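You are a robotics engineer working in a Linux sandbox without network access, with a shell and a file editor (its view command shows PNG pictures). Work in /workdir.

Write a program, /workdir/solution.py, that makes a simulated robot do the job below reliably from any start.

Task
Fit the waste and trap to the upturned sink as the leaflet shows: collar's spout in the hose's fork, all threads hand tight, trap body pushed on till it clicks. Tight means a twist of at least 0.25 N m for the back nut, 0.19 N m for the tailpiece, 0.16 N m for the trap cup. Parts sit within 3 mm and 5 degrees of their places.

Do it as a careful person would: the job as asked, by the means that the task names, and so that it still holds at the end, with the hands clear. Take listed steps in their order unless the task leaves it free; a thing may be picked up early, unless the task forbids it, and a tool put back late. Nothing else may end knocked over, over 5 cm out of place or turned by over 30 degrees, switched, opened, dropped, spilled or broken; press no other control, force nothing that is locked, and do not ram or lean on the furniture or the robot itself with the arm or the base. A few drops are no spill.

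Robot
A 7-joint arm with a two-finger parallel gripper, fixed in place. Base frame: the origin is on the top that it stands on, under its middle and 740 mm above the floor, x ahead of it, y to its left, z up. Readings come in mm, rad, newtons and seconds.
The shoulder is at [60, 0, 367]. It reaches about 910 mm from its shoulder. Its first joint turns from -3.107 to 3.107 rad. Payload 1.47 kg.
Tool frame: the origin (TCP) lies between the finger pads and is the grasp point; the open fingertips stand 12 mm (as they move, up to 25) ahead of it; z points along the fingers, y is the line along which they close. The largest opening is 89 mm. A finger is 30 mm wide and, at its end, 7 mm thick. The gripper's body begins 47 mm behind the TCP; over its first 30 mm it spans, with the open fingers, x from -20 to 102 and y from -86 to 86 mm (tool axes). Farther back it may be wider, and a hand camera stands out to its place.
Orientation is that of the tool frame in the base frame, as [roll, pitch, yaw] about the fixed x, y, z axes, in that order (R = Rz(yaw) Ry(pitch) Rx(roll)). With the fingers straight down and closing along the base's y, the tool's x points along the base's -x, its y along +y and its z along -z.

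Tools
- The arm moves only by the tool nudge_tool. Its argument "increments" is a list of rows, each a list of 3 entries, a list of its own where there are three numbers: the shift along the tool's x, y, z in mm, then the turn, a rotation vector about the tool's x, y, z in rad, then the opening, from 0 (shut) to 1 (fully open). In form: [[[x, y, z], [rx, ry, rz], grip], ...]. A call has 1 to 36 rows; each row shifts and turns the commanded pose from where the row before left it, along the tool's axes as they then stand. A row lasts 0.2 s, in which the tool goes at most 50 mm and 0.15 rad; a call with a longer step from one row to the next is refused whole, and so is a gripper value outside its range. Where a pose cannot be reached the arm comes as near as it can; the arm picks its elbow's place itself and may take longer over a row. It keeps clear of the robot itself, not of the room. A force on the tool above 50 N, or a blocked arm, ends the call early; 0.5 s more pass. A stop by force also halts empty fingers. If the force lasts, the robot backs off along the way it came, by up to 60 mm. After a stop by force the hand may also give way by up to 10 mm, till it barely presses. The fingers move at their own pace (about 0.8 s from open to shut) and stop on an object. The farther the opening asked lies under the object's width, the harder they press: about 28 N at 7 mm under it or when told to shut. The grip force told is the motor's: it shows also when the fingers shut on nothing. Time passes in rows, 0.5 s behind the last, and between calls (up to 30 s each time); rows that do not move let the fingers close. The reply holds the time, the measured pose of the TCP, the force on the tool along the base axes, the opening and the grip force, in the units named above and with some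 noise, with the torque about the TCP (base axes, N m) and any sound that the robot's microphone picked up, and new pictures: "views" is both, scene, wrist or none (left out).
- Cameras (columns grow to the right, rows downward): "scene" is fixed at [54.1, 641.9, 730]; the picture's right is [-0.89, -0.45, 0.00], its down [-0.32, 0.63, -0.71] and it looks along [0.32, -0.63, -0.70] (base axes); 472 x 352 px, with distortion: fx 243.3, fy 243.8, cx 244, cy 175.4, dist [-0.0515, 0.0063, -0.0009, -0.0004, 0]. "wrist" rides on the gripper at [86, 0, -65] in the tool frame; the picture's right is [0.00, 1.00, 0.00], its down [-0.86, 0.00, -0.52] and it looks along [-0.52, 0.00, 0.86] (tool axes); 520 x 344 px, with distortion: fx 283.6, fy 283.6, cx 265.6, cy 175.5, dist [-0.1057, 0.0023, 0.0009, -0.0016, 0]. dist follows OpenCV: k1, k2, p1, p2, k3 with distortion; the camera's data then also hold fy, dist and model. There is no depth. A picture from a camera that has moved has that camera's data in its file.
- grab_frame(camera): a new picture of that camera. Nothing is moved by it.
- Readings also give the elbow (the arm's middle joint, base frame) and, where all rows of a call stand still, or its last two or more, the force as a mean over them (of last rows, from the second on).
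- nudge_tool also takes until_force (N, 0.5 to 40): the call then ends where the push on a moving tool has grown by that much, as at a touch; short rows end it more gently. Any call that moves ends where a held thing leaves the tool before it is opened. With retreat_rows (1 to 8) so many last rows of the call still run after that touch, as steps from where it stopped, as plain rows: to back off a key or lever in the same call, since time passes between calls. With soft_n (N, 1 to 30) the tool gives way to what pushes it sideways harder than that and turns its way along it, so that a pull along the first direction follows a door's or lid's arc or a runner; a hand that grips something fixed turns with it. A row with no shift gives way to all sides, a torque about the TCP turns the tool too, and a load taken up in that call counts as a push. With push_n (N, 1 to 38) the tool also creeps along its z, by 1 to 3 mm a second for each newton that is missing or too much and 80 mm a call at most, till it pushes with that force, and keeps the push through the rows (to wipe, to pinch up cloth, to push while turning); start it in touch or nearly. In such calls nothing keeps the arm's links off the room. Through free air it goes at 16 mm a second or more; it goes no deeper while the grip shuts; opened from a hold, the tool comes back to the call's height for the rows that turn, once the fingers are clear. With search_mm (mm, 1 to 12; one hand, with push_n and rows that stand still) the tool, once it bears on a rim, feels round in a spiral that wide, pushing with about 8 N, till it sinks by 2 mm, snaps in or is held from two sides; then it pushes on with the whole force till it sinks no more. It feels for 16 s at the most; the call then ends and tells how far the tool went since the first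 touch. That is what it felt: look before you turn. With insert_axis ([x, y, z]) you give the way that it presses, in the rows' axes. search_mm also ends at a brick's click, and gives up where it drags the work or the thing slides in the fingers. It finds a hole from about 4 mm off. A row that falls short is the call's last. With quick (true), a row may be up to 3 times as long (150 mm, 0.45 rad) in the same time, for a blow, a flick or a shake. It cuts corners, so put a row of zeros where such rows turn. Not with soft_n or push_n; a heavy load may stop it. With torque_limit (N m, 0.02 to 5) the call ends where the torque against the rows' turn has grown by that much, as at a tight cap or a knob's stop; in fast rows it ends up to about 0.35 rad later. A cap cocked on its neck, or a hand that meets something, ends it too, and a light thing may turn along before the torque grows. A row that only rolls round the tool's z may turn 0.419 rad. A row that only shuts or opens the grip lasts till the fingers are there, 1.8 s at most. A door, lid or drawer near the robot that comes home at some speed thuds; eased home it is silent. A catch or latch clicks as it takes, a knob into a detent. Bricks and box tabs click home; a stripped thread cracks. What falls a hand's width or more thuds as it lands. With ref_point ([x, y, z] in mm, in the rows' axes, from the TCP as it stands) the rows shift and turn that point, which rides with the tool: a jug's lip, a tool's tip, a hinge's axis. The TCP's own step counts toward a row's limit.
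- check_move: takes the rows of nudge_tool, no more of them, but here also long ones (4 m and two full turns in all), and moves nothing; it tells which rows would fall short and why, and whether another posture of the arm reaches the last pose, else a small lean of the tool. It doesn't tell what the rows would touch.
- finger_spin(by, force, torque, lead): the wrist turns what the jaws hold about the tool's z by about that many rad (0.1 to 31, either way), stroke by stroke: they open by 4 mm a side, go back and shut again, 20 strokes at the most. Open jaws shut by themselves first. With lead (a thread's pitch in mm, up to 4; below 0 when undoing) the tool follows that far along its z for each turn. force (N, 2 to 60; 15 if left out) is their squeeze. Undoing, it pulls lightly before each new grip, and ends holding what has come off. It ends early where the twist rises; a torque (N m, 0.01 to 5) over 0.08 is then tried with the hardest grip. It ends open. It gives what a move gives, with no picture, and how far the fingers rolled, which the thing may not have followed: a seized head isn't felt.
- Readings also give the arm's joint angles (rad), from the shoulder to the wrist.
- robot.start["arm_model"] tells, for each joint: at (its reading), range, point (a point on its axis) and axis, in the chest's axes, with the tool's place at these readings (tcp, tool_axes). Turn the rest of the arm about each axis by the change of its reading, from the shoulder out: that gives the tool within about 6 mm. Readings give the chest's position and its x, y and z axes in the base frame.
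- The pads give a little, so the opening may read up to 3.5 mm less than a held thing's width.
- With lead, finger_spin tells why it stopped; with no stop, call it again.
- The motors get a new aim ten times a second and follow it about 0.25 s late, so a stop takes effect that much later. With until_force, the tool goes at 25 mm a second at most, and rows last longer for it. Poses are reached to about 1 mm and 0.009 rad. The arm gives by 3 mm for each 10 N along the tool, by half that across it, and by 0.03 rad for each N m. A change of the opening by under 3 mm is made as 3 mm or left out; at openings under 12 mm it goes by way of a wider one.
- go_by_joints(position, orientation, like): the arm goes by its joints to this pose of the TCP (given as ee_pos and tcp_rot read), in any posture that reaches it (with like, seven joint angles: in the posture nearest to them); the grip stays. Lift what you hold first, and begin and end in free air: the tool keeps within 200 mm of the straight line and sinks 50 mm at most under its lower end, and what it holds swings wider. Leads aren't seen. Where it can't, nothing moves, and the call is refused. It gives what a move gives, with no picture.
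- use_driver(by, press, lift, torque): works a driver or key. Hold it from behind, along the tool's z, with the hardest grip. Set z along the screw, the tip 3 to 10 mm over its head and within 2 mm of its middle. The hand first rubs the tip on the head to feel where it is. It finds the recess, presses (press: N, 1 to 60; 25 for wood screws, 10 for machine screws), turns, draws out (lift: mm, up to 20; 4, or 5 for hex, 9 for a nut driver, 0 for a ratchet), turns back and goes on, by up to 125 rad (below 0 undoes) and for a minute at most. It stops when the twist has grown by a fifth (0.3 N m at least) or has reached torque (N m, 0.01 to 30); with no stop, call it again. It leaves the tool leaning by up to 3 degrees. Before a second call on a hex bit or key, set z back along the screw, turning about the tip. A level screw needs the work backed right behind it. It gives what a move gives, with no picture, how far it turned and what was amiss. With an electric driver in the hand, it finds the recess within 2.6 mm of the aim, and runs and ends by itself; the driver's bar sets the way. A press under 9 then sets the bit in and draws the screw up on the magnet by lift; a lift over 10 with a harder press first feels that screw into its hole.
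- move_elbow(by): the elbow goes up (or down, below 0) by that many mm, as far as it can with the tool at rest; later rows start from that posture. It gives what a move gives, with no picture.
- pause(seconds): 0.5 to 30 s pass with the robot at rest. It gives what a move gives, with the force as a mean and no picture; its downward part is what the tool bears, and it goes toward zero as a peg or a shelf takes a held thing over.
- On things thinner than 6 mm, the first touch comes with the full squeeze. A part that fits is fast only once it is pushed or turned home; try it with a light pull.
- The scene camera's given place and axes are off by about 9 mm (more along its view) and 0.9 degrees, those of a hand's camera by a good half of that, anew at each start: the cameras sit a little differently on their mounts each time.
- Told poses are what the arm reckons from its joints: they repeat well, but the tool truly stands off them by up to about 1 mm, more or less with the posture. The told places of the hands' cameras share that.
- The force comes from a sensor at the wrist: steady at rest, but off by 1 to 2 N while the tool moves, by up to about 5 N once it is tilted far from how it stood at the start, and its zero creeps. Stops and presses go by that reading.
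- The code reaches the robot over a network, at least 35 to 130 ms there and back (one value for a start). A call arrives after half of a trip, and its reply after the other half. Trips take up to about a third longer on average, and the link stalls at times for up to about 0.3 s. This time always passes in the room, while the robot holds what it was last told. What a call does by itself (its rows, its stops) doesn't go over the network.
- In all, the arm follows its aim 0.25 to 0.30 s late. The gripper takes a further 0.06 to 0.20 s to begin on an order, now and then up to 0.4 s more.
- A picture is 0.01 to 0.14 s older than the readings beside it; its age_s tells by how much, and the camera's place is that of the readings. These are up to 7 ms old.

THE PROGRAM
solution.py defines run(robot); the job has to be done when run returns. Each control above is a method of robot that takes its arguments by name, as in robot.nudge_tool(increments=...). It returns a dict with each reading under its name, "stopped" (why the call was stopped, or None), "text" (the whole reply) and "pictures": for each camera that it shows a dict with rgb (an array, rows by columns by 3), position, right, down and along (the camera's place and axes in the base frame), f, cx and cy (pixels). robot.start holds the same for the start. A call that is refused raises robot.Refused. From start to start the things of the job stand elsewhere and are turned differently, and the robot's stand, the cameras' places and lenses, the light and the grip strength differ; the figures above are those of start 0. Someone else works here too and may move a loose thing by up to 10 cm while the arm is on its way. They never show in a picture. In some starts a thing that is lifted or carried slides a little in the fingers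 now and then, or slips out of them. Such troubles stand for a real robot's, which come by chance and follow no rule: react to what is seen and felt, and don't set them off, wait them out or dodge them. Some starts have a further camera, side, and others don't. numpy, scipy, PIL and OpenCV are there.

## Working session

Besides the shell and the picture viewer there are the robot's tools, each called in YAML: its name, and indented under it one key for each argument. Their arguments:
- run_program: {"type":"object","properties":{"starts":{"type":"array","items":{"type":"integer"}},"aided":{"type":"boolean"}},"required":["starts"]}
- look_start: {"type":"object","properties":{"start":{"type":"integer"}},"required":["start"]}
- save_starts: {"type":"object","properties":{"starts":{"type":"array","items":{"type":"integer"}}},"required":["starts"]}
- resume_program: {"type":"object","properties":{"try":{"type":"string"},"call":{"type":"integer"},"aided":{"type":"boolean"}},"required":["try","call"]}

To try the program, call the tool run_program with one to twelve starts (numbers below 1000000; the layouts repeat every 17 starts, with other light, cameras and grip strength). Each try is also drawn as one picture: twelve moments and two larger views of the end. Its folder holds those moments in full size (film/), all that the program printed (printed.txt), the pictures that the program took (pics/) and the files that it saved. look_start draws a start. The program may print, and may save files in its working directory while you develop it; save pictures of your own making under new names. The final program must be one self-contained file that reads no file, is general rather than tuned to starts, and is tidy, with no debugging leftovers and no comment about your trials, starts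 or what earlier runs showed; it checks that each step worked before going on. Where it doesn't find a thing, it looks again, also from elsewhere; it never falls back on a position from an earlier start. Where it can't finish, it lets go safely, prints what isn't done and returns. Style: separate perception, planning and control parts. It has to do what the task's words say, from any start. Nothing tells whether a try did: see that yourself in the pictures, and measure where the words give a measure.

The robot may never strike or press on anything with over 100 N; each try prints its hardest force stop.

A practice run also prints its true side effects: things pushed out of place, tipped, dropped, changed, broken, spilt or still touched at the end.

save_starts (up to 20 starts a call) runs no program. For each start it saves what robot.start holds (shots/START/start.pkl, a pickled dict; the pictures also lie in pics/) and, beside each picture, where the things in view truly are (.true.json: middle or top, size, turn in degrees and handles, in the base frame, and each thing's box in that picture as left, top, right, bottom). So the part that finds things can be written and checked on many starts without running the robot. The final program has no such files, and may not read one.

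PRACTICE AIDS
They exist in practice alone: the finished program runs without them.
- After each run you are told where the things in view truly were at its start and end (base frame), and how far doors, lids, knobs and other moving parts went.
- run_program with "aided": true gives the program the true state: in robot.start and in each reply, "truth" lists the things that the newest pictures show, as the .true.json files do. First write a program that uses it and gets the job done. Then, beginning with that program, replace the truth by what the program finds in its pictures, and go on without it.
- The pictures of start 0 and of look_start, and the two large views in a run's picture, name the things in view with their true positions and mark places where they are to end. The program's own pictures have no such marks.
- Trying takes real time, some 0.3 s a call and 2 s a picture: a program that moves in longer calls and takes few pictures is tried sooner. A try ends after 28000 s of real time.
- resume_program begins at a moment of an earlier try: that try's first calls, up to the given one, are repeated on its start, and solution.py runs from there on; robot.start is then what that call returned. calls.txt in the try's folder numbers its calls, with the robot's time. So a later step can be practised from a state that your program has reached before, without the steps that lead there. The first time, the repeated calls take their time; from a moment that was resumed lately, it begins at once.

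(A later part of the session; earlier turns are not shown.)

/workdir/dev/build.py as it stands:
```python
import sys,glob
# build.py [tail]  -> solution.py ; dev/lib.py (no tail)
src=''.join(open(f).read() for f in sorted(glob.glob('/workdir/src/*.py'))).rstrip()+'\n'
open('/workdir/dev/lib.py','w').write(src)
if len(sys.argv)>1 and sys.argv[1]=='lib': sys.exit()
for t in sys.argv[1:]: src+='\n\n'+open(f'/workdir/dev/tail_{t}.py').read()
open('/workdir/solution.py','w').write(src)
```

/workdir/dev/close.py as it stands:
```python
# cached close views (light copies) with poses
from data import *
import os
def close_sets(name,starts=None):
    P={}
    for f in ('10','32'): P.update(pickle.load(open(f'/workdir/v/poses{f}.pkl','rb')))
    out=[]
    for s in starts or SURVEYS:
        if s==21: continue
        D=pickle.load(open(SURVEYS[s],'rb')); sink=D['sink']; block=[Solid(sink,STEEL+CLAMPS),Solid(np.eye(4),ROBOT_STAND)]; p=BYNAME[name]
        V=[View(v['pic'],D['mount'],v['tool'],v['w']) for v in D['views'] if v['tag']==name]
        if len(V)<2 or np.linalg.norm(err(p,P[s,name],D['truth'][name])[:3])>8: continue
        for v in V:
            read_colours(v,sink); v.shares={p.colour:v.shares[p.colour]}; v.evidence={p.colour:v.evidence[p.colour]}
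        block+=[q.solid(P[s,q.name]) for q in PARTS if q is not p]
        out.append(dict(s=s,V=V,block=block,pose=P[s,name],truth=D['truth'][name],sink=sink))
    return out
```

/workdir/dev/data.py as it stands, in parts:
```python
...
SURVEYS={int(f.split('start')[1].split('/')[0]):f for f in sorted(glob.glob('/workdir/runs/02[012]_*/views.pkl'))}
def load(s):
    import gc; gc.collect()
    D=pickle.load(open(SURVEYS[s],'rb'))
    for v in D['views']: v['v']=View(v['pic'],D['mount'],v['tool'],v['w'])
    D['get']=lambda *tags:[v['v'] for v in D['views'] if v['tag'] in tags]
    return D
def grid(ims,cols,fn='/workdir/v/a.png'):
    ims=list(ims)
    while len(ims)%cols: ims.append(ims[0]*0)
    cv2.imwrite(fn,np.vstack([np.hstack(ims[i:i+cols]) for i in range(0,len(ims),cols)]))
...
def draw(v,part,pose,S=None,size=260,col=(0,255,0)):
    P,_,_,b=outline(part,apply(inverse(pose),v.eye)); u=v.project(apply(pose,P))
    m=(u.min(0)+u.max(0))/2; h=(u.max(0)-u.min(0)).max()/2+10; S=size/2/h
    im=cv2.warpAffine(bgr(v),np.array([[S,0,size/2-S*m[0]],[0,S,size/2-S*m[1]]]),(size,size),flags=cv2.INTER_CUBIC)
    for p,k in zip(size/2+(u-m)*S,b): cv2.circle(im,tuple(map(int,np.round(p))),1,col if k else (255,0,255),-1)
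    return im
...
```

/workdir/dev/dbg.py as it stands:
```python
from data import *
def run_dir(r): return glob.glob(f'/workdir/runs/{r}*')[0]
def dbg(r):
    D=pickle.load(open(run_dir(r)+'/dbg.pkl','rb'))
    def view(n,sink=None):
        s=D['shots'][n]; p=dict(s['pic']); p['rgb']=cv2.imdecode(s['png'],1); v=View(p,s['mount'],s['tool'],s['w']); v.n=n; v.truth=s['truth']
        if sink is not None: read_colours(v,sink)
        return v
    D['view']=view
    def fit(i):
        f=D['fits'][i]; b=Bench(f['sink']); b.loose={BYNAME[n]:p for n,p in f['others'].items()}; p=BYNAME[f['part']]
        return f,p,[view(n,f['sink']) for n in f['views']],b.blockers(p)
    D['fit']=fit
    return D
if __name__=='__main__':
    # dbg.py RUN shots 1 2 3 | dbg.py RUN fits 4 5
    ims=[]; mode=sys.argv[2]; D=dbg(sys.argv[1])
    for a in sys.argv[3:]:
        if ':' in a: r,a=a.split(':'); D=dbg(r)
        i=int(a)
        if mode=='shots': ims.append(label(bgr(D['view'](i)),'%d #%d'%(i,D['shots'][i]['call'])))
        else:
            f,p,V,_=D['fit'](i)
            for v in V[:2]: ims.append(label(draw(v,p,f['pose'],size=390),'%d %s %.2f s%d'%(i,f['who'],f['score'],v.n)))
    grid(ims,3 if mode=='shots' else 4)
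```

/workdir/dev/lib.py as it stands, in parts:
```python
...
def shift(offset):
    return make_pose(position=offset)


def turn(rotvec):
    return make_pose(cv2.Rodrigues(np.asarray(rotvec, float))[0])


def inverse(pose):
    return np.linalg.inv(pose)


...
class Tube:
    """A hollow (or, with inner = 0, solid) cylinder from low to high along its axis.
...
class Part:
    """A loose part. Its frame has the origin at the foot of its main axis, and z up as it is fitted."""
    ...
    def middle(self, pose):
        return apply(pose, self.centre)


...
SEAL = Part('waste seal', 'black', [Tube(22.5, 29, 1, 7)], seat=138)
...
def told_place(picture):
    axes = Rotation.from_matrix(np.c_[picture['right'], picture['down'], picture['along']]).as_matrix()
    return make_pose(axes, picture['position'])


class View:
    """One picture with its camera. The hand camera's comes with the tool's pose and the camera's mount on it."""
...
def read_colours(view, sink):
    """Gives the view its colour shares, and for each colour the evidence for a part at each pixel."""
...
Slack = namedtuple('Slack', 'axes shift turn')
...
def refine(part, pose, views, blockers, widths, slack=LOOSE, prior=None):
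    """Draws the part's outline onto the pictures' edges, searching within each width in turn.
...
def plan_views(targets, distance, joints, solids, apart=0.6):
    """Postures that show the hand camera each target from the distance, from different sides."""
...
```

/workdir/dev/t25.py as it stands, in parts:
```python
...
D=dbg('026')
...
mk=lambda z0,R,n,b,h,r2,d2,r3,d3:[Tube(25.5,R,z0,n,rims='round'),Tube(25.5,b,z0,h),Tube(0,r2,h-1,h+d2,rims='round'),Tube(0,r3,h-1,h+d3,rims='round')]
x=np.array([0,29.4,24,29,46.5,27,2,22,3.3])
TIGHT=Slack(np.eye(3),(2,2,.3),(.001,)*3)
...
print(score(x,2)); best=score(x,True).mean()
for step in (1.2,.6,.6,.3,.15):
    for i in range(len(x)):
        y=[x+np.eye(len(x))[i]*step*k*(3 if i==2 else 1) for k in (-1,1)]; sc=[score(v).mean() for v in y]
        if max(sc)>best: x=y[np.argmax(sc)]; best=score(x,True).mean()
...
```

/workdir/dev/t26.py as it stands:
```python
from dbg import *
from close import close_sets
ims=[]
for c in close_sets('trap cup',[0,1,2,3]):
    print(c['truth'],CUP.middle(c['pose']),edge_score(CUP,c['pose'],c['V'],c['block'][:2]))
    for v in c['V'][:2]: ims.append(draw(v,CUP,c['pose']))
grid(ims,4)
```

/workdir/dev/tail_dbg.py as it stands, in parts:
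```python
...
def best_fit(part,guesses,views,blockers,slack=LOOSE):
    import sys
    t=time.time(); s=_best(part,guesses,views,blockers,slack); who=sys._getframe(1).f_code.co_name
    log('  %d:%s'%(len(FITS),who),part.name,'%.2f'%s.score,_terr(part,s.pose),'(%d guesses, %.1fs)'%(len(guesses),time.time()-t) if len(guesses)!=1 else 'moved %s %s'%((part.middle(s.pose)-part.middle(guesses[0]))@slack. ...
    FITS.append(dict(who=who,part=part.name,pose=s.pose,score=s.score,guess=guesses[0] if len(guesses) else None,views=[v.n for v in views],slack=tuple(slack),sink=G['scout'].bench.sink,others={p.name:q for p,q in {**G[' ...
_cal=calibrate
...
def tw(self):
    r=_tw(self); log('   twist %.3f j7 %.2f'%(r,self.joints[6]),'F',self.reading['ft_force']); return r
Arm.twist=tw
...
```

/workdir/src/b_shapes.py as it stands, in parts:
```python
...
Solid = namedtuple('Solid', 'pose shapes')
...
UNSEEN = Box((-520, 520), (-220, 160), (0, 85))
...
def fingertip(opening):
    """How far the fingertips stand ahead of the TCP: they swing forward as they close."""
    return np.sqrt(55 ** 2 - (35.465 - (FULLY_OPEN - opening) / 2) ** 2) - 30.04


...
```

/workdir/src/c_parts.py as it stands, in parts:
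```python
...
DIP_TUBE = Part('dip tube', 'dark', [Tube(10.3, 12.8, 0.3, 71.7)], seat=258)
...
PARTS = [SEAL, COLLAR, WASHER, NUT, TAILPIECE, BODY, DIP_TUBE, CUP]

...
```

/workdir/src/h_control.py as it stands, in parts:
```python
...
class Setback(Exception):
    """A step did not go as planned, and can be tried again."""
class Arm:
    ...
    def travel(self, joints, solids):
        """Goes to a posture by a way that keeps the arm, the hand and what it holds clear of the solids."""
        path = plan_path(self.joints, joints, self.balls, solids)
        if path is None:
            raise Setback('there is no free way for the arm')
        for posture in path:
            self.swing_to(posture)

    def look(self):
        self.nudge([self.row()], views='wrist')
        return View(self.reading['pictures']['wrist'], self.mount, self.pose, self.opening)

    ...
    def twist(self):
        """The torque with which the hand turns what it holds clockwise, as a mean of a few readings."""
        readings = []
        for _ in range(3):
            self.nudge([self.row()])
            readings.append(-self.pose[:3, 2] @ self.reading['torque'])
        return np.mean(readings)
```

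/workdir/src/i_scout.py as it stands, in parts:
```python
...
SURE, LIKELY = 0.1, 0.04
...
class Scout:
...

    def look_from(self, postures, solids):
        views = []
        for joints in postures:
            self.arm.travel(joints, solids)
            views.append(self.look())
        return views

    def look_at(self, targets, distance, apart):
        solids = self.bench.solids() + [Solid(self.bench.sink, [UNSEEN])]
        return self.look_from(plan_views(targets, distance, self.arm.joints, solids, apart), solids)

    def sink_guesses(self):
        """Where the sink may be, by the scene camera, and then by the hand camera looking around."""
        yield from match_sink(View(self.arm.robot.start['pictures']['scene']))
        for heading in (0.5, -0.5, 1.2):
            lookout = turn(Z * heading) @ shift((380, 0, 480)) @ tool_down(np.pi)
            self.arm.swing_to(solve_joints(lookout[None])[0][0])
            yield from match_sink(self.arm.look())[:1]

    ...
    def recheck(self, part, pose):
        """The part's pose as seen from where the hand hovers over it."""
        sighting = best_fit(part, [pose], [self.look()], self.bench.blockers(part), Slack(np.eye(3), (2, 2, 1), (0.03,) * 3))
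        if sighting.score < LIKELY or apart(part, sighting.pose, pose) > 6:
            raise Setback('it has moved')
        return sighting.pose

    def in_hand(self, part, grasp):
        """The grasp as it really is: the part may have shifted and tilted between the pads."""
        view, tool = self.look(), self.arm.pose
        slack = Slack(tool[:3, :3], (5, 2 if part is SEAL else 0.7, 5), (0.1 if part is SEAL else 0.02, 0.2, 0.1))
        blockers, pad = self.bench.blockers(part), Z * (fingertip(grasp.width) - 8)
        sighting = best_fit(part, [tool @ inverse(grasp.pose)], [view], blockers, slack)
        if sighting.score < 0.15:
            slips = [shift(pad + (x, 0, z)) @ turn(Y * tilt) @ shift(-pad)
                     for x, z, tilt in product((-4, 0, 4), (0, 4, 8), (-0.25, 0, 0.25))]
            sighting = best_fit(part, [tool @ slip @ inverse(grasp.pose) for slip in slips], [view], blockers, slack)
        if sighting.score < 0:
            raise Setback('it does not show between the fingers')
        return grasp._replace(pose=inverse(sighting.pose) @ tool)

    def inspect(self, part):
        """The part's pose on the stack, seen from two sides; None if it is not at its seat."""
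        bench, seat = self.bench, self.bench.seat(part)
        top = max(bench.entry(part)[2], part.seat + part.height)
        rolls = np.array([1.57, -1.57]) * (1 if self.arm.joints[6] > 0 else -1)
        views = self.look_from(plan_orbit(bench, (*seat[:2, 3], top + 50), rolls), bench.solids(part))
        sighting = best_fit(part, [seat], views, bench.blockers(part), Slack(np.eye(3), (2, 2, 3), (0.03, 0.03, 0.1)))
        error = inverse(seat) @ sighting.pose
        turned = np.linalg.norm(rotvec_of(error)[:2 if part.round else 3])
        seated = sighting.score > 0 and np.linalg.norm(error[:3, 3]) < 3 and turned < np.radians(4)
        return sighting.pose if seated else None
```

View /workdir/v/a.png

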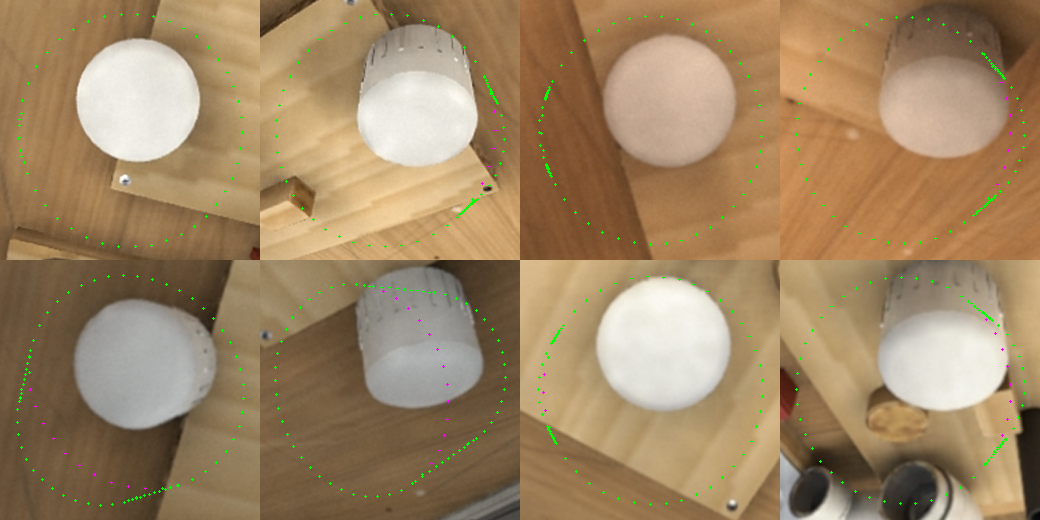

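```bash
cd /workdir/dev && python3 - <<'E'
s=open('data.py').read()
s=s.replace("def load(s):","def oldview(v,D): return View(v['pic'],inverse(v['tool'])@told_place(v['pic'])@D['mount'],v['tool'],v['w'])\ndef load(s):").replace("View(v['pic'],D['mount'],v['tool'],v['w'])","oldview(v,D)")
open('data.py','w').write(s)
s=open('close.py').read().replace("View(v['pic'],D['mount'],v['tool'],v['w'])","oldview(v,D)"); open('close.py','w').write(s)
E
OMP_NUM_THREADS=1 python3 t26.py; OMP_NUM_THREADS=1 python3 t25.py
```

```text
{'name': 'trap cup', 'centre': [171.0, 427.0, 44.0], 'size': [59.0, 59.0, 51.0], 'yaw': -123.0, 'tilt': 0, 'foot_top_z': [18.0, 69.0]} [170.84 427.49  42.28] 0.29203011324558886
{'name': 'trap cup', 'centre': [257.0, 633.0, 44.0], 'size': [59.0, 59.0, 51.0], 'yaw': 97.0, 'tilt': 0, 'foot_top_z': [18.0, 69.0]} [255.61 632.18  40.92] 0.2187742784808776
{'name': 'trap cup', 'centre': [572.0, 302.0, 34.0], 'size': [59.0, 59.0, 51.0], 'yaw': 72.0, 'tilt': 21, 'foot_top_z': [-4.0, 72.0]} [571.4  301.93  32.74] 0.15111226098408767
{'name': 'trap cup', 'centre': [298.0, 509.0, 44.0], 'size': [59.0, 59.0, 51.0], 'yaw': 170.0, 'tilt': 0, 'foot_top_z': [18.0, 69.0]} [298.67 509.73  40.56] 0.19581488508753594
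27
[0.24 0.18 0.2  0.22 0.2  0.23 0.19 0.18 0.24 0.2  0.2  0.21 0.25 0.22 0.24 0.24 0.22 0.22 0.12 0.23 0.15 0.24 0.13 0.11 0.14 0.1  0.08]
   [ 0.  29.4 27.6 29.  46.5 28.2  2.  23.2  4.5] 0.196
   [ 0.6 29.4 29.4 29.  45.9 28.8  1.4 23.8  5.1] 0.213
   [ 0.  29.4 29.4 29.  45.9 28.8  0.8 24.4  5.1] 0.216
   [ 0.  29.4 29.4 29.  46.2 28.8  0.8 24.1  4.8] 0.218
   [ 0.   29.25 29.85 29.15 46.2  28.95  0.8  24.1   4.95] 0.224
[0.27 0.23 0.25 0.24 0.23 0.27 0.23 0.21 0.27 0.22 0.22 0.24 0.3  0.25 0.28 0.28 0.25 0.25 0.16 0.27 0.19 0.26 0.16 0.13 0.16 0.14 0.07]
0.31 tilt 1.4 [ 0.15  0.25 -1.09]
0.26 tilt 2.5 [ 0.33 -0.39 -0.48]
0.28 tilt 2.0 [-0.37  0.18 -0.47]
0.28 tilt 2.6 [-0.62 -0.02 -0.92]
0.30 tilt 2.6 [ 0.18  0.4  -0.27]
0.28 tilt 0.5 [-0.1  -0.08  0.06]
0.25 tilt 3.0 [-0.61  0.06  0.35]
0.25 tilt 0.4 [ 0.04  0.09 -0.33]
0.30 tilt 1.3 [-0.16 -0.   -1.09]
0.29 tilt 2.3 [-0.06 -0.36 -0.43]
0.26 tilt 1.9 [ 0.02 -0.35 -1.25]
0.28 tilt 0.9 [-0.08  0.04 -0.54]
0.32 tilt 0.3 [-0.01 -0.02  0.07]
0.30 tilt 1.9 [-0.23 -0.16 -0.29]
0.29 tilt 1.8 [ 0.34 -0.   -0.38]
0.30 tilt 1.3 [-0.02 -0.2  -0.36]
0.27 tilt 0.5 [ 0.01 -0.08 -0.13]
0.32 tilt 1.1 [ 0.21 -0.14 -1.41]
0.21 tilt 2.3 [-0.1   0.14 -0.24]
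0.30 tilt 0.3 [ 0.1   0.01 -1.24]
0.26 tilt 2.0 [0.39 0.22 0.41]
0.30 tilt 0.8 [ 0.16 -0.17 -1.28]
0.23 tilt 1.7 [-0.03 -0.03  0.06]
0.18 tilt 2.9 [-0.44  0.31  0.26]
0.22 tilt 2.7 [ 0.32  0.07 -0.18]
0.22 tilt 3.0 [-0.08  0.33 -0.04]
0.14 tilt 2.3 [ 0.16 -0.57  0.97]
```

```bash
cd /workdir/dev && cat > t26.py <<'E'
from dbg import *
from close import close_sets
import lib
lib.Part.shell=lambda *a:None
mk=lambda z0,R,n,b,h,r2,d2,r3,d3:[Tube(25.5,R,z0,n,rims='round'),Tube(25.5,b,z0,h),Tube(0,r2,h-1,h+d2,rims='round'),Tube(0,r3,h-1,h+d3,rims='round')]
p=Part('c','pale',mk(0,29.25,29.85,29.15,46.2,28.95,0.8,24.1,4.95),0)
TIGHT=Slack(np.eye(3),(2,2,.3),(.001,)*3)
ims=[]
for c in close_sets('trap cup',[0,3,5,6]):
    for v in c['V']: v.shares={}
    pose=refine(p,shift((*CUP.middle(c['pose'])[:2],c['truth']['foot_top_z'][0])),c['V'],[],(2,1.5,1,1,.8,.7),TIGHT)
    ims.append(draw(c['V'][1],p,pose,size=500))
D=dbg('026')
for i in (66,70):
    f,_,V,B=D['fit'](i); V[0].shares={}
    pose=refine(p,shift((*CUP.middle(f['pose'])[:2],108.3)),V,[],(2,1.5,1,1,.8,.7),Slack(np.eye(3),(2,2,1),(.001,)*3))
    ims.append(cv2.convertScaleAbs(draw(V[0],p,pose,size=500),alpha=1.5))
grid(ims,3)
E
OMP_NUM_THREADS=1 python3 t26.py
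```

```text
(no output)
```

View /workdir/v/a.png

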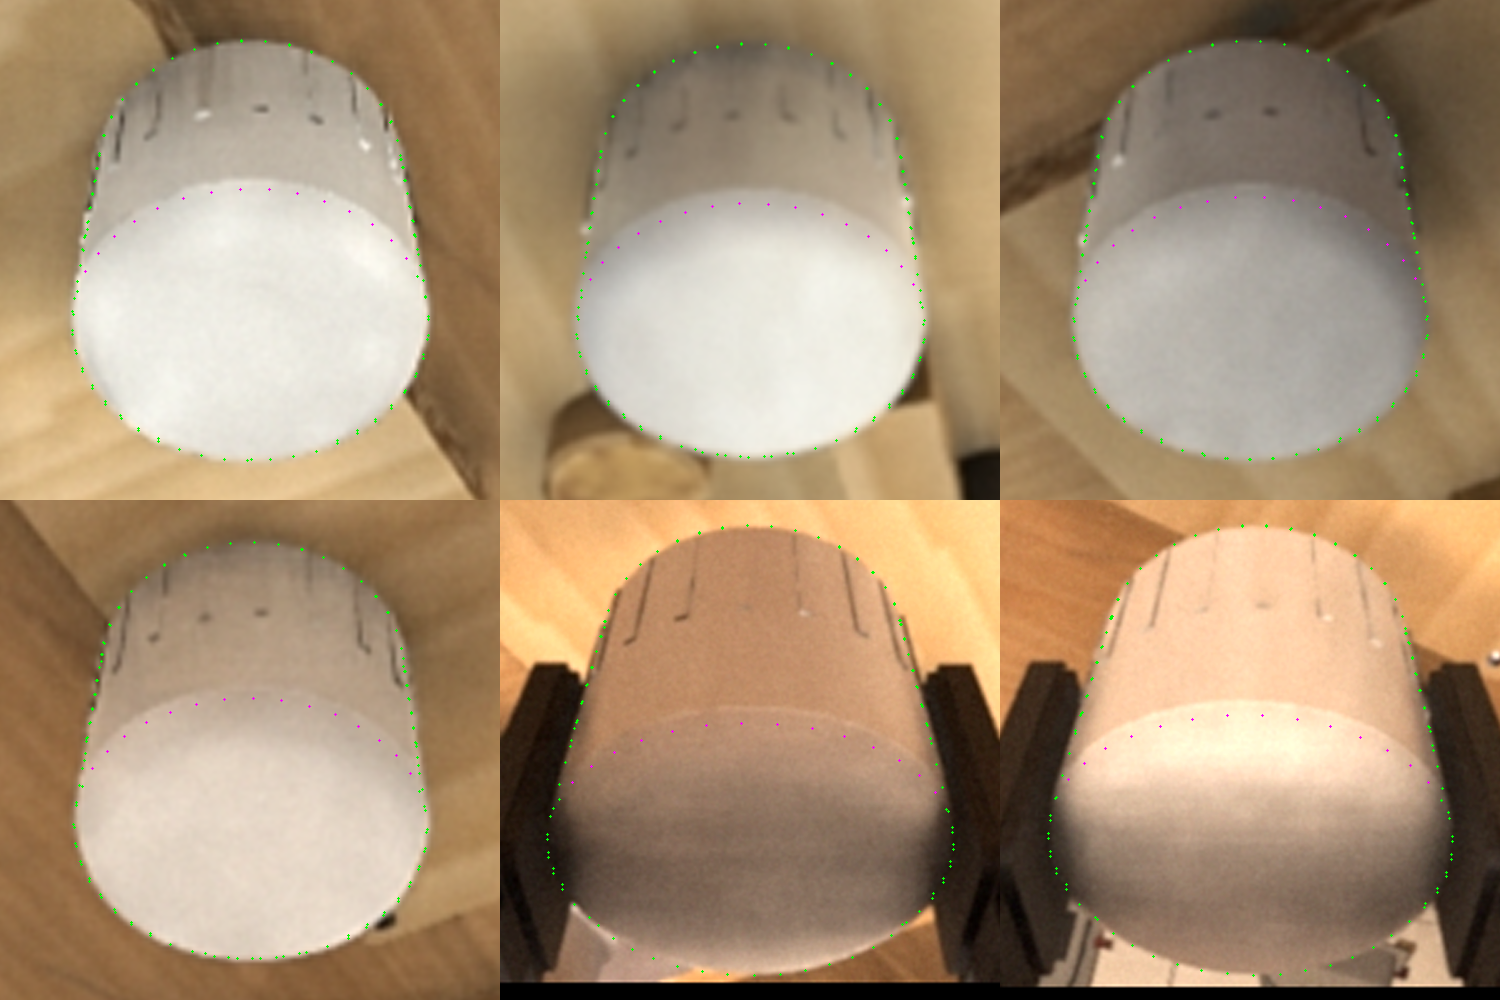

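```bash
cd /workdir/dev && python3 - <<'E'
s=open('t25.py').read()
import re
s=re.sub(r"mk=lambda.*\n","mk=lambda z0,R,b,h,d:[Tube(25.5,R,z0,25,rims=None),Tube(25.5,b,z0,h)]+[Tube(0,b*np.cos(a),h-1,h+d*np.sin(a),rims='round') for a in (.35,.7,1.05)]\n",s)
s=s.replace("x=np.array([0,29.4,24,29,46.5,27,2,22,3.3])","x=np.array([0,29.4,29.1,43,8])").replace("*(3 if i==2 else 1)","").replace("(1.2,.6,.6,.3,.15)","(.6,.3,.3,.15)")
open('t25.py','w').write(s)
E
OMP_NUM_THREADS=1 python3 t25.py
```

```text
27
[0.17 0.14 0.17 0.16 0.12 0.18 0.15 0.12 0.16 0.15 0.11 0.16 0.16 0.17 0.18 0.16 0.14 0.19 0.06 0.19 0.1  0.22 0.09 0.11 0.14 0.12 0.04]
   [ 0.  29.4 29.7 43.6  8. ] 0.180
   [ 0.3 29.4 29.4 43.9  8. ] 0.192
   [ 0.6 29.4 29.4 44.2  8. ] 0.196
   [ 0.45 29.4  29.4  44.35  8.  ] 0.197
[0.25 0.17 0.23 0.22 0.18 0.24 0.22 0.19 0.22 0.19 0.2  0.23 0.26 0.22 0.24 0.23 0.2  0.23 0.14 0.22 0.17 0.25 0.15 0.13 0.16 0.14 0.05]
0.29 tilt 1.0 [0.05 0.17 0.24]
0.24 tilt 1.8 [ 0.22 -0.11  0.93]
0.27 tilt 2.1 [-0.37  0.27  1.14]
0.27 tilt 1.1 [-0.11 -0.14  0.6 ]
0.29 tilt 2.2 [0.16 0.33 1.04]
0.28 tilt 1.4 [-0.25 -0.22  0.63]
0.26 tilt 2.0 [ 0.33 -0.19  0.64]
0.23 tilt 1.2 [ 0.19 -0.03  0.43]
0.28 tilt 1.1 [-0.18  0.08  0.2 ]
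0.28 tilt 1.9 [-0.08 -0.27  0.91]
0.27 tilt 1.8 [ 0.14 -0.44  0.1 ]
0.27 tilt 1.1 [-0.12  0.07  0.2 ]
0.29 tilt 0.1 [0.2  0.03 1.3 ]
0.28 tilt 1.2 [-0.08  0.03  1.19]
0.28 tilt 0.9 [0.07 0.06 0.89]
0.29 tilt 1.1 [-0.03 -0.12  0.9 ]
0.27 tilt 1.2 [-0.22 -0.01  0.45]
0.26 tilt 1.1 [ 0.05 -0.09  0.12]
0.20 tilt 2.7 [-0.47  0.32  0.75]
0.26 tilt 0.2 [-0.04 -0.05  0.16]
0.24 tilt 1.3 [0.57 0.28 1.73]
0.28 tilt 0.3 [0.01 0.   0.48]
0.22 tilt 1.4 [0.03 0.43 1.25]
0.18 tilt 1.4 [-0.31  0.22  0.8 ]
0.22 tilt 1.7 [0.57 0.3  1.63]
0.19 tilt 2.0 [-0.    0.59  1.85]
0.16 tilt 2.2 [-0.01 -0.07  2.34]
```

```bash
cd /workdir/dev && python3 - <<'E'
s=open('t25.py').read()
import re
s=re.sub(r"mk=lambda.*\n","mk=lambda z0,b,h,r2,d2,r3,d3:[Tube(25.5,b,z0,h),Tube(0,r2,h-1,d2,rims='round'),Tube(0,r3,h-1,d3,rims='round')]\n",s)
s=s.replace("x=np.array([0,29.4,29.1,43,8])","x=np.array([0.2,29.3,43.5,28,46.8,24,50])")
open('t25.py','w').write(s)
E
OMP_NUM_THREADS=1 python3 t25.py
```

```text
27
[0.27 0.2  0.23 0.22 0.2  0.24 0.22 0.19 0.24 0.21 0.2  0.23 0.25 0.24 0.24 0.24 0.22 0.24 0.14 0.25 0.19 0.26 0.18 0.13 0.18 0.13 0.07]
   [ 0.2 29.3 43.5 28.6 47.4 24.6 49.4] 0.240
   [ 0.2 29.3 43.5 28.6 47.4 24.6 49.4] 0.240
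   [ 0.2 29.3 43.5 28.6 47.4 24.6 49.4] 0.240
   [ 0.2  29.45 43.65 28.45 47.55 24.45 49.4 ] 0.244
[0.28 0.23 0.28 0.28 0.25 0.29 0.27 0.25 0.29 0.25 0.28 0.27 0.3  0.27 0.29 0.3  0.29 0.23 0.16 0.23 0.23 0.25 0.19 0.14 0.19 0.16 0.14]
0.29 tilt 0.3 [-0.04 -0.01 -0.12]
0.26 tilt 0.4 [ 0.04 -0.    0.52]
0.29 tilt 0.3 [ 0.1  -0.06  0.44]
0.30 tilt 0.3 [ 0.01 -0.02  0.15]
0.29 tilt 1.2 [0.09 0.22 0.55]
0.31 tilt 0.4 [0.01 0.04 0.31]
0.29 tilt 0.5 [ 0.05 -0.07 -0.05]
0.27 tilt 0.7 [-0.02 -0.21 -0.01]
0.30 tilt 0.3 [-0.05  0.04 -0.13]
0.29 tilt 1.0 [ 0.01 -0.16  0.34]
0.30 tilt 0.7 [ 0.05 -0.24 -0.34]
0.29 tilt 0.4 [-0.06  0.04 -0.27]
0.31 tilt 0.4 [0.15 0.02 0.4 ]
0.30 tilt 0.5 [-0.06  0.01  0.65]
0.31 tilt 0.4 [ 0.07 -0.08  0.47]
0.31 tilt 0.1 [0.01 0.05 0.5 ]
0.30 tilt 0.4 [-0.05  0.    0.08]
0.27 tilt 0.9 [ 0.13 -0.14 -0.55]
0.19 tilt 1.2 [ 0.52 -0.24 -0.84]
0.27 tilt 0.3 [ 0.07  0.02 -0.58]
0.24 tilt 0.5 [-0.2  -0.11 -0.36]
0.28 tilt 0.1 [-0.01 -0.05 -0.41]
0.22 tilt 0.6 [-0.04 -0.26 -0.58]
0.16 tilt 0.5 [ 0.02 -0.03 -0.07]
0.22 tilt 0.6 [0.03 0.04 0.43]
0.21 tilt 1.0 [0.04 0.11 0.84]
0.18 tilt 1.0 [-0.05 -0.21  0.8 ]
```

```bash
cd /workdir && python3 - <<'E'
p='src/c_parts.py'; s=open(p).read()
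s=s.replace("""CUP = Part('trap cup', 'pale', [Tube(25.5, 29.3, 0, 46), Tube(0, 26, 44, 48, rims=None)], seat=292.5)""",
"""CUP = Part('trap cup', 'pale',
           [Tube(25.5, 29.4, 0.2, 43.6), Tube(0, 28.4, 42.6, 47.5, rims='round'), Tube(0, 24.5, 42.6, 49.5, rims='round')], 292)""")
open(p,'w').write(s)
E
sed -n '/^  4[4-9][0-9]\|^  5[0-9][0-9]/p' runs/026_start1/log.txt | cut -c1-330 | head -60
```

```text
  446   41:in_hand tailpiece 0.01 err [ 0.  -0.1  0.1] tilt 0.5/0 true [340.0, 260.0, 252.0] moved [-0.1 -0.1  0.2] [ 0.5  0.3 -0.1]
  446   42:in_hand tailpiece 0.03 err [ 4.6  0.7 -2.4] tilt 2.2/0 true [340.0, 260.0, 252.0] (27 guesses, 1.9s)
  452    #210 nudge_tool {'until_force': 4} [336.4 259.6 258.4] F [-0.7, -0.2, 0.0] T [0.04, -0.14, -0.01] w 39.2 stopped in row 7: TOUCH
  460    #211 nudge_tool {'push_n': 4, 'torque_limit': 0.3} [339.6 259.3 254.7] F [1.4, 4.9, 2.4] T [0.31, 0.19, 0.03] w 38.5 
  512    #215 finger_spin {'by': 12, 'force': 15, 'torque': 0.12, 'lead': 3.0} [339.9 259.6 245.5] F [-0.9, -0.8, -0.4] T [0.11, -0.15, -0.01] w 58.1 fingers rolled: 12.008|strokes: 5
  548    #216 finger_spin {'by': 12, 'force': 15, 'torque': 0.12, 'lead': 3.0} [339.2 259.9 243.9] F [-0.5, -0.4, -0.4] T [0.06, -0.1, -0.01] w 58.1 fingers rolled: 4.259|strokes: 4|stopped: the twist at the wrist rose to the torque asked for
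  553    twist -0.012 j7 -0.97 F [-1.0, -0.8, -0.7]
  558    twist 0.287 j7 -0.84 F [-1.0, -0.7, -0.5]
  561    twist 0.283 j7 -0.79 F [-0.6, -0.5, -0.3]
  564    twist 0.263 j7 -0.74 F [-1.0, -0.6, -0.1]
  568    twist 0.451 j7 -0.69 F [0.6, 2.6, 0.0]
  571    twist 0.312 j7 -0.65 F [0.6, 2.1, -0.2]
  574    twist 0.245 j7 -0.60 F [-0.1, -0.3, 0.0]
  577    twist 0.235 j7 -0.55 F [0.7, 1.9, -0.5]
  581    twist 0.311 j7 -0.50 F [-0.3, 1.6, -0.5]
  584    twist 0.582 j7 -0.46 F [0.2, 2.3, -0.1]
  587    #260 nudge_tool {'until_force': 15} [339.7 260.1 273.8] F [-0.7, -0.1, -0.4] T [0.01, -0.13, -0.01] w 50.0 
  596   43:inspect tailpiece 0.10 err [-0.3 -0.3 -0.4] tilt 0.1/0 true [340.0, 260.0, 221.0] moved [ 0.  -0.1 -0.4] [-0.1  0.1  0. ]
  596 >>> tailpiece: fitted
```

```bash
cd /workdir && python3 - <<'E'
p='src/i_scout.py'; s=open(p).read()
old=s[s.index("    def in_hand("):s.index("    def inspect(")]
new='''    def in_hand(self, part, grasp):
        """The grasp as it really is: the part may have shifted and tilted between the pads."""
        view, tool = self.arm.look(), self.arm.pose
        slack = Slack(tool[:3, :3], (5, 2 if part is SEAL else 0.7, 5), (0.1 if part is SEAL else 0.02, 0.2, 0.1))
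        blockers, pad = self.bench.blockers(part), Z * (fingertip(grasp.width) - 8)
        sighting = best_fit(part, [tool @ inverse(grasp.pose)], [view], blockers, slack)
        if sighting.score < 0.2:
            slips = [shift(pad + (x, 0, z)) @ turn(Y * tilt) @ shift(-pad)
                     for x, z, tilt in product((-4, 0, 4), (0, 4, 8), (-0.25, 0, 0.25))]
            slipped = best_fit(part, [tool @ slip @ inverse(grasp.pose) for slip in slips], [view], blockers, slack)
            sighting = slipped if slipped.score > sighting.score + 0.03 else sighting
        if sighting.score < LIKELY:
            raise Setback('it does not show between the fingers')
        return grasp._replace(pose=inverse(sighting.pose) @ tool)

'''
s=s.replace(old,new)
old=s[s.index("    def look(self):"):s.index("    def sink_guesses(")]
new='''    def look_from(self, postures, solids):
        views = []
        for joints in postures:
            self.arm.travel(joints, solids)
            views.append(self.arm.look())
        return views

    def look_at(self, targets, distance, apart):
        solids = self.bench.solids() + [Solid(self.bench.sink, [UNSEEN])]
        return self.coloured(self.look_from(plan_views(targets, distance, self.arm.joints, solids, apart), solids))

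    def coloured(self, views):
        for view in views:
            read_colours(view, self.bench.sink)
        return views

'''
s=s.replace(old,new)
s=s.replace("""        sighting = best_fit(part, [pose], [self.look()], self.bench.blockers(part), Slack(np.eye(3), (2, 2, 1), (0.03,) * 3))
""","""        views = self.coloured([self.arm.look()])
        sighting = best_fit(part, [pose], views, self.bench.blockers(part), Slack(np.eye(3), (2, 2, 1), (0.03,) * 3))
""")
s=s.replace("seated = sighting.score > 0 and","seated = sighting.score > LIKELY and")
open(p,'w').write(s)
p='src/h_control.py'; s=open(p).read()
s=s.replace('''as a mean of a few readings."""''','''as the median of a few readings."""''').replace("return np.mean(readings)","self.twists = readings\n        return np.median(readings)")
open(p,'w').write(s)
p='dev/tail_dbg.py'; s=open(p).read()
s=s.replace("'F',self.reading['ft_force']); return r","np.round(self.twists,2).tolist(),'F',self.reading['ft_force']); return r")
s=s.replace("FITS.append(dict(who=who,","FITS.append(dict(who=who,col=bool(views and views[0].shares),")
open(p,'w').write(s)
p='dev/dbg.py'; s=open(p).read()
s=s.replace("view(n,f['sink'])","view(n,f['sink'] if f.get('col',1) else None)")
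open(p,'w').write(s)
E
python3 dev/build.py dbg
```

```text
(no output)
```

run_program:
  starts: [4,10,13,15]
  aided: true

```text
start 4: the program ran to its end; ended at 951 s after 464 calls; force stops 0; side effects: none; picture: runs/027_start4/film.png
truly, at the start (base frame, mm): waste seal middle [143.0, -359.0, 27.0], turned 40.0 degrees; overflow collar middle [179.0, -521.0, 29.0], turned -167.0 degrees; fibre washer middle [227.0, -429.0, 28.0], turned 43.0 degrees; dip tube middle [637.0, -69.0, 26.0], turned 109.0 degrees; back nut middle [32.0, -293.0, 25.0], turned 67.0 degrees; tailpiece middle [49.0, -441.0, 51.0], turned -142.0 degrees; trap body middle [503.0, 213.0, 35.0], turned -145.0 degrees; trap cup middle [669.0, 60.0, 44.0], turned -92.0 degrees
truly, at the end (base frame, mm): waste seal middle [352.0, -127.0, 142.0], turned -96.0 degrees; overflow collar middle [363.0, -117.0, 157.0], turned 43.0 degrees; back nut middle [354.0, -127.0, 179.0], turned -145.0 degrees; tailpiece middle [354.0, -127.0, 221.0], turned -153.0 degrees; trap body middle [378.0, -103.0, 276.0], turned 45.0 degrees; trap cup middle [354.0, -127.0, 317.0], turned 53.0 degrees
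waste seal: fitted
overflow collar: fitted
fibre washer: fitted
back nut: fitted
tailpiece: fitted
trap body: fitted
dip tube: fitted
trap cup: fitted
The waste and trap are fitted.
calls 464 pics 88 clock 951 real 525

start 10: the program ran to its end; ended at 1982 s after 850 calls; force stops 0; side effects: none; picture: runs/027_start10/film.png
truly, at the start (base frame, mm): waste seal middle [301.0, -216.0, 30.0], turned 45.0 degrees; overflow collar middle [232.0, -280.0, 29.0], turned -149.0 degrees; fibre washer middle [361.0, -293.0, 28.0], turned 48.0 degrees; dip tube middle [763.0, -17.0, 36.0], turned -41.0 degrees; back nut middle [242.0, -125.0, 25.0], turned 168.0 degrees; tailpiece middle [156.0, -173.0, 51.0], turned -118.0 degrees; trap body middle [707.0, 127.0, 43.0], turned -34.0 degrees; trap cup middle [810.0, 223.0, 44.0], turned -103.0 degrees
truly, at the end (base frame, mm): overflow collar middle [504.0, 24.0, 157.0], turned 44.0 degrees; dip tube middle [763.0, -17.0, 36.0], turned -41.0 degrees; back nut middle [495.0, 14.0, 179.0], turned -170.0 degrees; tailpiece middle [495.0, 14.0, 221.0], turned 143.0 degrees; trap body middle [461.0, 23.0, 277.0], turned 166.0 degrees; trap cup middle [810.0, 223.0, 44.0], turned -103.0 degrees; leaflet middle [454.0, 477.0, 133.0], turned 38.0 degrees
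waste seal: fitted
overflow collar: the fingers met something on the way down
overflow collar: fitted
fibre washer: fitted
back nut: fitted
tailpiece: it does not show between the fingers
tailpiece: fitted
trap body: it is nowhere to be seen
trap body: it is nowhere to be seen
trap body: it is nowhere to be seen
trap body: it is nowhere to be seen
trap body: it is nowhere to be seen
trap body: it is nowhere to be seen
trap body: it is nowhere to be seen
not done: trap body, dip tube, trap cup
calls 850 pics 238 clock 1982 real 1176

start 13: the program ran to its end; ended at 1710 s after 740 calls; force stops 0; side effects: none; picture: runs/027_start13/film.png
truly, at the start (base frame, mm): waste seal middle [276.0, -133.0, 22.0], turned 79.0 degrees; overflow collar middle [482.0, -276.0, 11.0], turned -58.0 degrees; fibre washer middle [455.0, -90.0, 28.0], turned 90.0 degrees; dip tube middle [311.0, 429.0, 36.0], turned 139.0 degrees; back nut middle [383.0, -268.0, 7.0], turned -48.0 degrees; tailpiece middle [203.0, -303.0, 24.0], turned 160.0 degrees; trap body middle [406.0, 637.0, 43.0], turned 15.0 degrees; trap cup middle [434.0, 522.0, 44.0], turned 41.0 degrees
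truly, at the end (base frame, mm): waste seal middle [339.0, 209.0, 142.0], turned 36.0 degrees; overflow collar middle [340.0, 224.0, 157.0], turned 89.0 degrees; fibre washer middle [340.0, 210.0, 170.0], turned 123.0 degrees; dip tube middle [311.0, 429.0, 36.0], turned 139.0 degrees; back nut middle [340.0, 210.0, 179.0], turned 19.0 degrees; tailpiece middle [340.0, 210.0, 221.0], turned 150.0 degrees; trap body middle [302.0, 194.0, 276.0], turned -149.0 degrees; trap cup middle [434.0, 522.0, 44.0], turned 41.0 degrees; leaflet middle [90.0, 659.0, 133.0], turned 81.0 degrees
waste seal: fitted
overflow collar: fitted
fibre washer: fitted
back nut: fitted
tailpiece: fitted
trap body: it is nowhere to be seen
trap body: it is nowhere to be seen
trap body: it is nowhere to be seen
trap body: it is nowhere to be seen
trap body: it is nowhere to be seen
trap body: it is nowhere to be seen
trap body: it is nowhere to be seen
not done: trap body, dip tube, trap cup
calls 740 pics 231 clock 1710 real 1091

start 15: the program ran to its end; ended at 412 s after 238 calls; force stops 1, the hardest at 50 N; side effects: none; picture: runs/027_start15/film.png
truly, at the start (base frame, mm): waste seal middle [365.0, -190.0, 30.0], turned 90.0 degrees; overflow collar middle [388.0, -314.0, 29.0], turned -112.0 degrees; fibre washer middle [443.0, -203.0, 25.0], turned 87.0 degrees; dip tube middle [276.0, 351.0, 26.0], turned -8.0 degrees; back nut middle [227.0, -147.0, 19.0], turned -117.0 degrees; tailpiece middle [281.0, -282.0, 51.0], turned -116.0 degrees; trap body middle [407.0, 491.0, 43.0], turned -54.0 degrees; trap cup middle [227.0, 350.0, 34.0], turned 109.0 degrees
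truly, at the end (base frame, mm): waste seal middle [340.0, 111.0, 142.0], turned 66.0 degrees; overflow collar middle [340.0, 123.0, 157.0], turned 90.0 degrees; fibre washer middle [340.0, 110.0, 170.0], turned 86.0 degrees; dip tube middle [276.0, 351.0, 26.0], turned -8.0 degrees; back nut middle [228.0, -148.0, 19.0], turned -119.0 degrees; tailpiece middle [281.0, -282.0, 51.0], turned -116.0 degrees; trap body middle [397.0, 492.0, 43.0], turned -62.0 degrees; trap cup middle [227.0, 350.0, 34.0], turned 109.0 degrees
waste seal: fitted
overflow collar: fitted
fibre washer: fitted
back nut: it cannot be put down as it is held
back nut: it does not go into its place
back nut: go_by_joints was refused: it found no way there; nothing moved
back nut: go_by_joints was refused: it found no way there; nothing moved
back nut: go_by_joints was refused: it found no way there; nothing moved
back nut: go_by_joints was refused: it found no way there; nothing moved
back nut: go_by_joints was refused: it found no way there; nothing moved
back nut: go_by_joints was refused: it found no way there; nothing moved
not done: back nut, tailpiece, trap body, dip tube, trap cup
calls 238 pics 56 clock 412 real 224
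```

```bash
cd /workdir && grep -v twist runs/027_start10/log.txt | cut -c1-210 | awk '/tailpiece: fitted/{f=1} f' | head -42
```

```text
  723 >>> tailpiece: fitted
  737   53:search trap body 0.12 err [ 2.4 -3.6 -1.4] tilt 86.4/88 yaw -33.8/-34.0 true [707.0, 127.0, 43.0] (8 guesses, 2.3s)
  737   54:search trap cup 0.17 err [-0.9 -0.5 -3.7] tilt 0.3/0 true [810.0, 223.0, 44.0] (6 guesses, 1.6s)
  737   55:search dip tube 0.11 err [ 3.4 -2.8  0.7] tilt 0.5/0 true [763.0, -17.0, 36.0] (2 guesses, 0.3s)
  737   56:search trap body 0.12 err [ 2.4 -3.6 -1.5] tilt 86.3/88 yaw -33.8/-34.0 true [707.0, 127.0, 43.0] (8 guesses, 2.2s)
  737   57:search dip tube 0.11 err [ 3.4 -2.8  1. ] tilt 0.5/0 true [763.0, -17.0, 36.0] (2 guesses, 0.3s)
  756   58:examine trap body 0.20 err [ 0.6 -0.2 -0.2] tilt 87.8/88 yaw -33.0/-34.0 true [707.0, 127.0, 43.0] moved [-1.8  3.4  1.4] [ 0.7 -1.6  0.7]
  756 PICK #339 trap body final False w 40 lean 90 tilt 4 cost 7.5 [ 0.1  1.   0.   1.   0.   1.2 -0.9] 1.9s
  763   59:recheck trap body 0.18 err [-0.5 -0.3 -0.3] tilt 87.7/88 yaw -32.8/-34.0 true [707.0, 127.0, 43.0] moved [-1.1 -0.1 -0.1] [0.1 0.2 0.2]
  769    #346 nudge_tool {'until_force': 6} [726.8  74.9  60.1] F [-0.2, -0.4, -0.8] T [0.06, 0.0, 0.0] w 50.0 
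  772    #348 nudge_tool {'until_force': 20} [726.7  74.5  85.1] F [-0.3, -0.4, -2.0] T [0.01, -0.05, 0.0] w 40.7 
  775   60:in_hand trap body 0.23 err [-0.5 -0.5  0.1] tilt 87.4/88 yaw -32.7/-33.0 true [708.0, 127.0, 133.0] moved [ 0.1 -0.1  0. ] [ 0.3 -0.2 -0.2]
  782   61:in_hand trap body 0.23 err [ 0.3  0.6 -0.4] tilt 0.3/0 yaw 166.3/166.0 true [461.0, 22.0, 317.0] moved [ 0.1 -0.1  0.1] [-0.2  0.1 -0.1]
  787    #358 nudge_tool {'until_force': 4} [415.3  14.7 325.7] F [-0.1, -0.3, -1.9] T [0.13, 0.03, 0.04] w 40.7 stopped in row 9: TOUCH
  790    #360 nudge_tool {'until_force': 15} [407.8 -15.1 326.3] F [0.3, -0.5, -0.9] T [0.13, -0.03, 0.04] w 51.2 
  800   62:examine trap body -0.05 err [ 0.5  0.8 12.6] tilt 1.8/0 yaw 169.0/166.0 true [461.0, 23.0, 277.0] moved [-0.5  1.  -2.6] [1.5 0.8 2.9]
  800   63:search trap body -0.07 err [ 79.1  86.6 -97. ] tilt 61.5/0 yaw -52.8/166.0 true [461.0, 23.0, 277.0] (8 guesses, 1.5s)
  800   64:search trap body -0.08 err [  43.7   90.4 -109.1] tilt 102.3/0 yaw -140.4/166.0 true [461.0, 23.0, 277.0] (8 guesses, 1.3s)
  820   65:search trap body -0.12 err [ 235.7   45.3 -220.2] tilt 11.2/0 yaw 130.0/166.0 true [461.0, 23.0, 277.0] (8 guesses, 2.1s)
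  820   66:search trap body -0.08 err [ 160.3  442.5 -221.3] tilt 167.0/0 yaw 158.4/166.0 true [461.0, 23.0, 277.0] (8 guesses, 2.1s)
  840   67:search trap body -0.04 err [ 176.7  506.  -226.1] tilt 79.7/0 yaw 67.3/166.0 true [461.0, 23.0, 277.0] (8 guesses, 1.8s)
  840   68:search trap body -0.04 err [ 153.9  480.3 -251.4] tilt 164.6/0 yaw 32.4/166.0 true [461.0, 23.0, 277.0] (8 guesses, 1.9s)
  863   69:search trap body -0.15 err [  30.2   77.  -115.7] tilt 50.3/0 yaw -159.6/166.0 true [461.0, 23.0, 277.0] (8 guesses, 2.8s)
  863   70:search trap body -0.08 err [-141.4  298.5 -234.8] tilt 18.3/0 yaw 155.8/166.0 true [461.0, 23.0, 277.0] (8 guesses, 2.8s)
  903   71:search trap body -0.10 err [-158.2  -75.7 -225.2] tilt 93.4/0 yaw -49.2/166.0 true [461.0, 23.0, 277.0] (8 guesses, 2.3s)
  903   72:search trap body -0.12 err [-152.2  -82.5 -230.9] tilt 94.7/0 yaw -43.9/166.0 true [461.0, 23.0, 277.0] (8 guesses, 2.4s)
  926   73:search trap body -0.02 err [ 176.1  507.5 -235.8] tilt 98.0/0 yaw -96.8/166.0 true [461.0, 23.0, 277.0] (8 guesses, 1.4s)
  926   74:search trap body -0.04 err [ 169.4  529.5 -231.4] tilt 68.9/0 yaw 127.4/166.0 true [461.0, 23.0, 277.0] (8 guesses, 2.1s)
  947   75:search trap body -0.04 err [ 127.4  454.7 -242.4] tilt 28.1/0 yaw -135.2/166.0 true [461.0, 23.0, 277.0] (8 guesses, 2.0s)
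  947   76:search trap body -0.02 err [ 161.3  486.3 -237. ] tilt 164.4/0 yaw 62.0/166.0 true [461.0, 23.0, 277.0] (8 guesses, 1.8s)
  947 >>> trap body: it is nowhere to be seen
  957    #435 nudge_tool {'until_force': 15} [417.1 171.2 317.5] F [0.0, -0.7, -1.0] T [0.14, 0.02, -0.01] w 61.9 
  974   77:search trap body -0.09 err [ 167.8  441.1 -241.2] tilt 25.4/0 yaw -109.5/166.0 true [461.0, 23.0, 277.0] (8 guesses, 1.8s)
  974   78:search trap body -0.07 err [ 151.   461.5 -250.9] tilt 26.3/0 yaw 53.3/166.0 true [461.0, 23.0, 277.0] (8 guesses, 2.0s)
  993   79:search trap body -0.03 err [ 180.4  499.7 -211.4] tilt 96.9/0 yaw -53.8/166.0 true [461.0, 23.0, 277.0] (8 guesses, 2.1s)
  993   80:search trap body -0.05 err [ 177.8  502.5 -221. ] tilt 68.0/0 yaw 30.0/166.0 true [461.0, 23.0, 277.0] (8 guesses, 2.0s)
 1018   81:search trap body -0.08 err [ -90.   304.7 -240.7] tilt 96.2/0 yaw 45.3/166.0 true [461.0, 23.0, 277.0] (8 guesses, 2.1s)
 1018   82:search trap body -0.07 err [ -95.5  280.2 -218. ] tilt 63.7/0 yaw 2.1/166.0 true [461.0, 23.0, 277.0] (8 guesses, 2.4s)
 1057   83:search trap body -0.11 err [-154.5  -84.2 -217.8] tilt 93.4/0 yaw -47.3/166.0 true [461.0, 23.0, 277.0] (8 guesses, 2.3s)
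 1057   84:search trap body -0.13 err [-174.8  -67.5 -220. ] tilt 128.7/0 yaw 88.8/166.0 true [461.0, 23.0, 277.0] (8 guesses, 2.3s)
 1080   85:search trap body 0.02 err [ 175.4  517.5 -232.8] tilt 71.5/0 yaw -75.5/166.0 true [461.0, 23.0, 277.0] (8 guesses, 1.5s)
 1080   86:search trap body -0.05 err [ 169.9  542.8 -249.8] tilt 175.4/0 yaw 104.8/166.0 true [461.0, 23.0, 277.0] (8 guesses, 1.6s)
```

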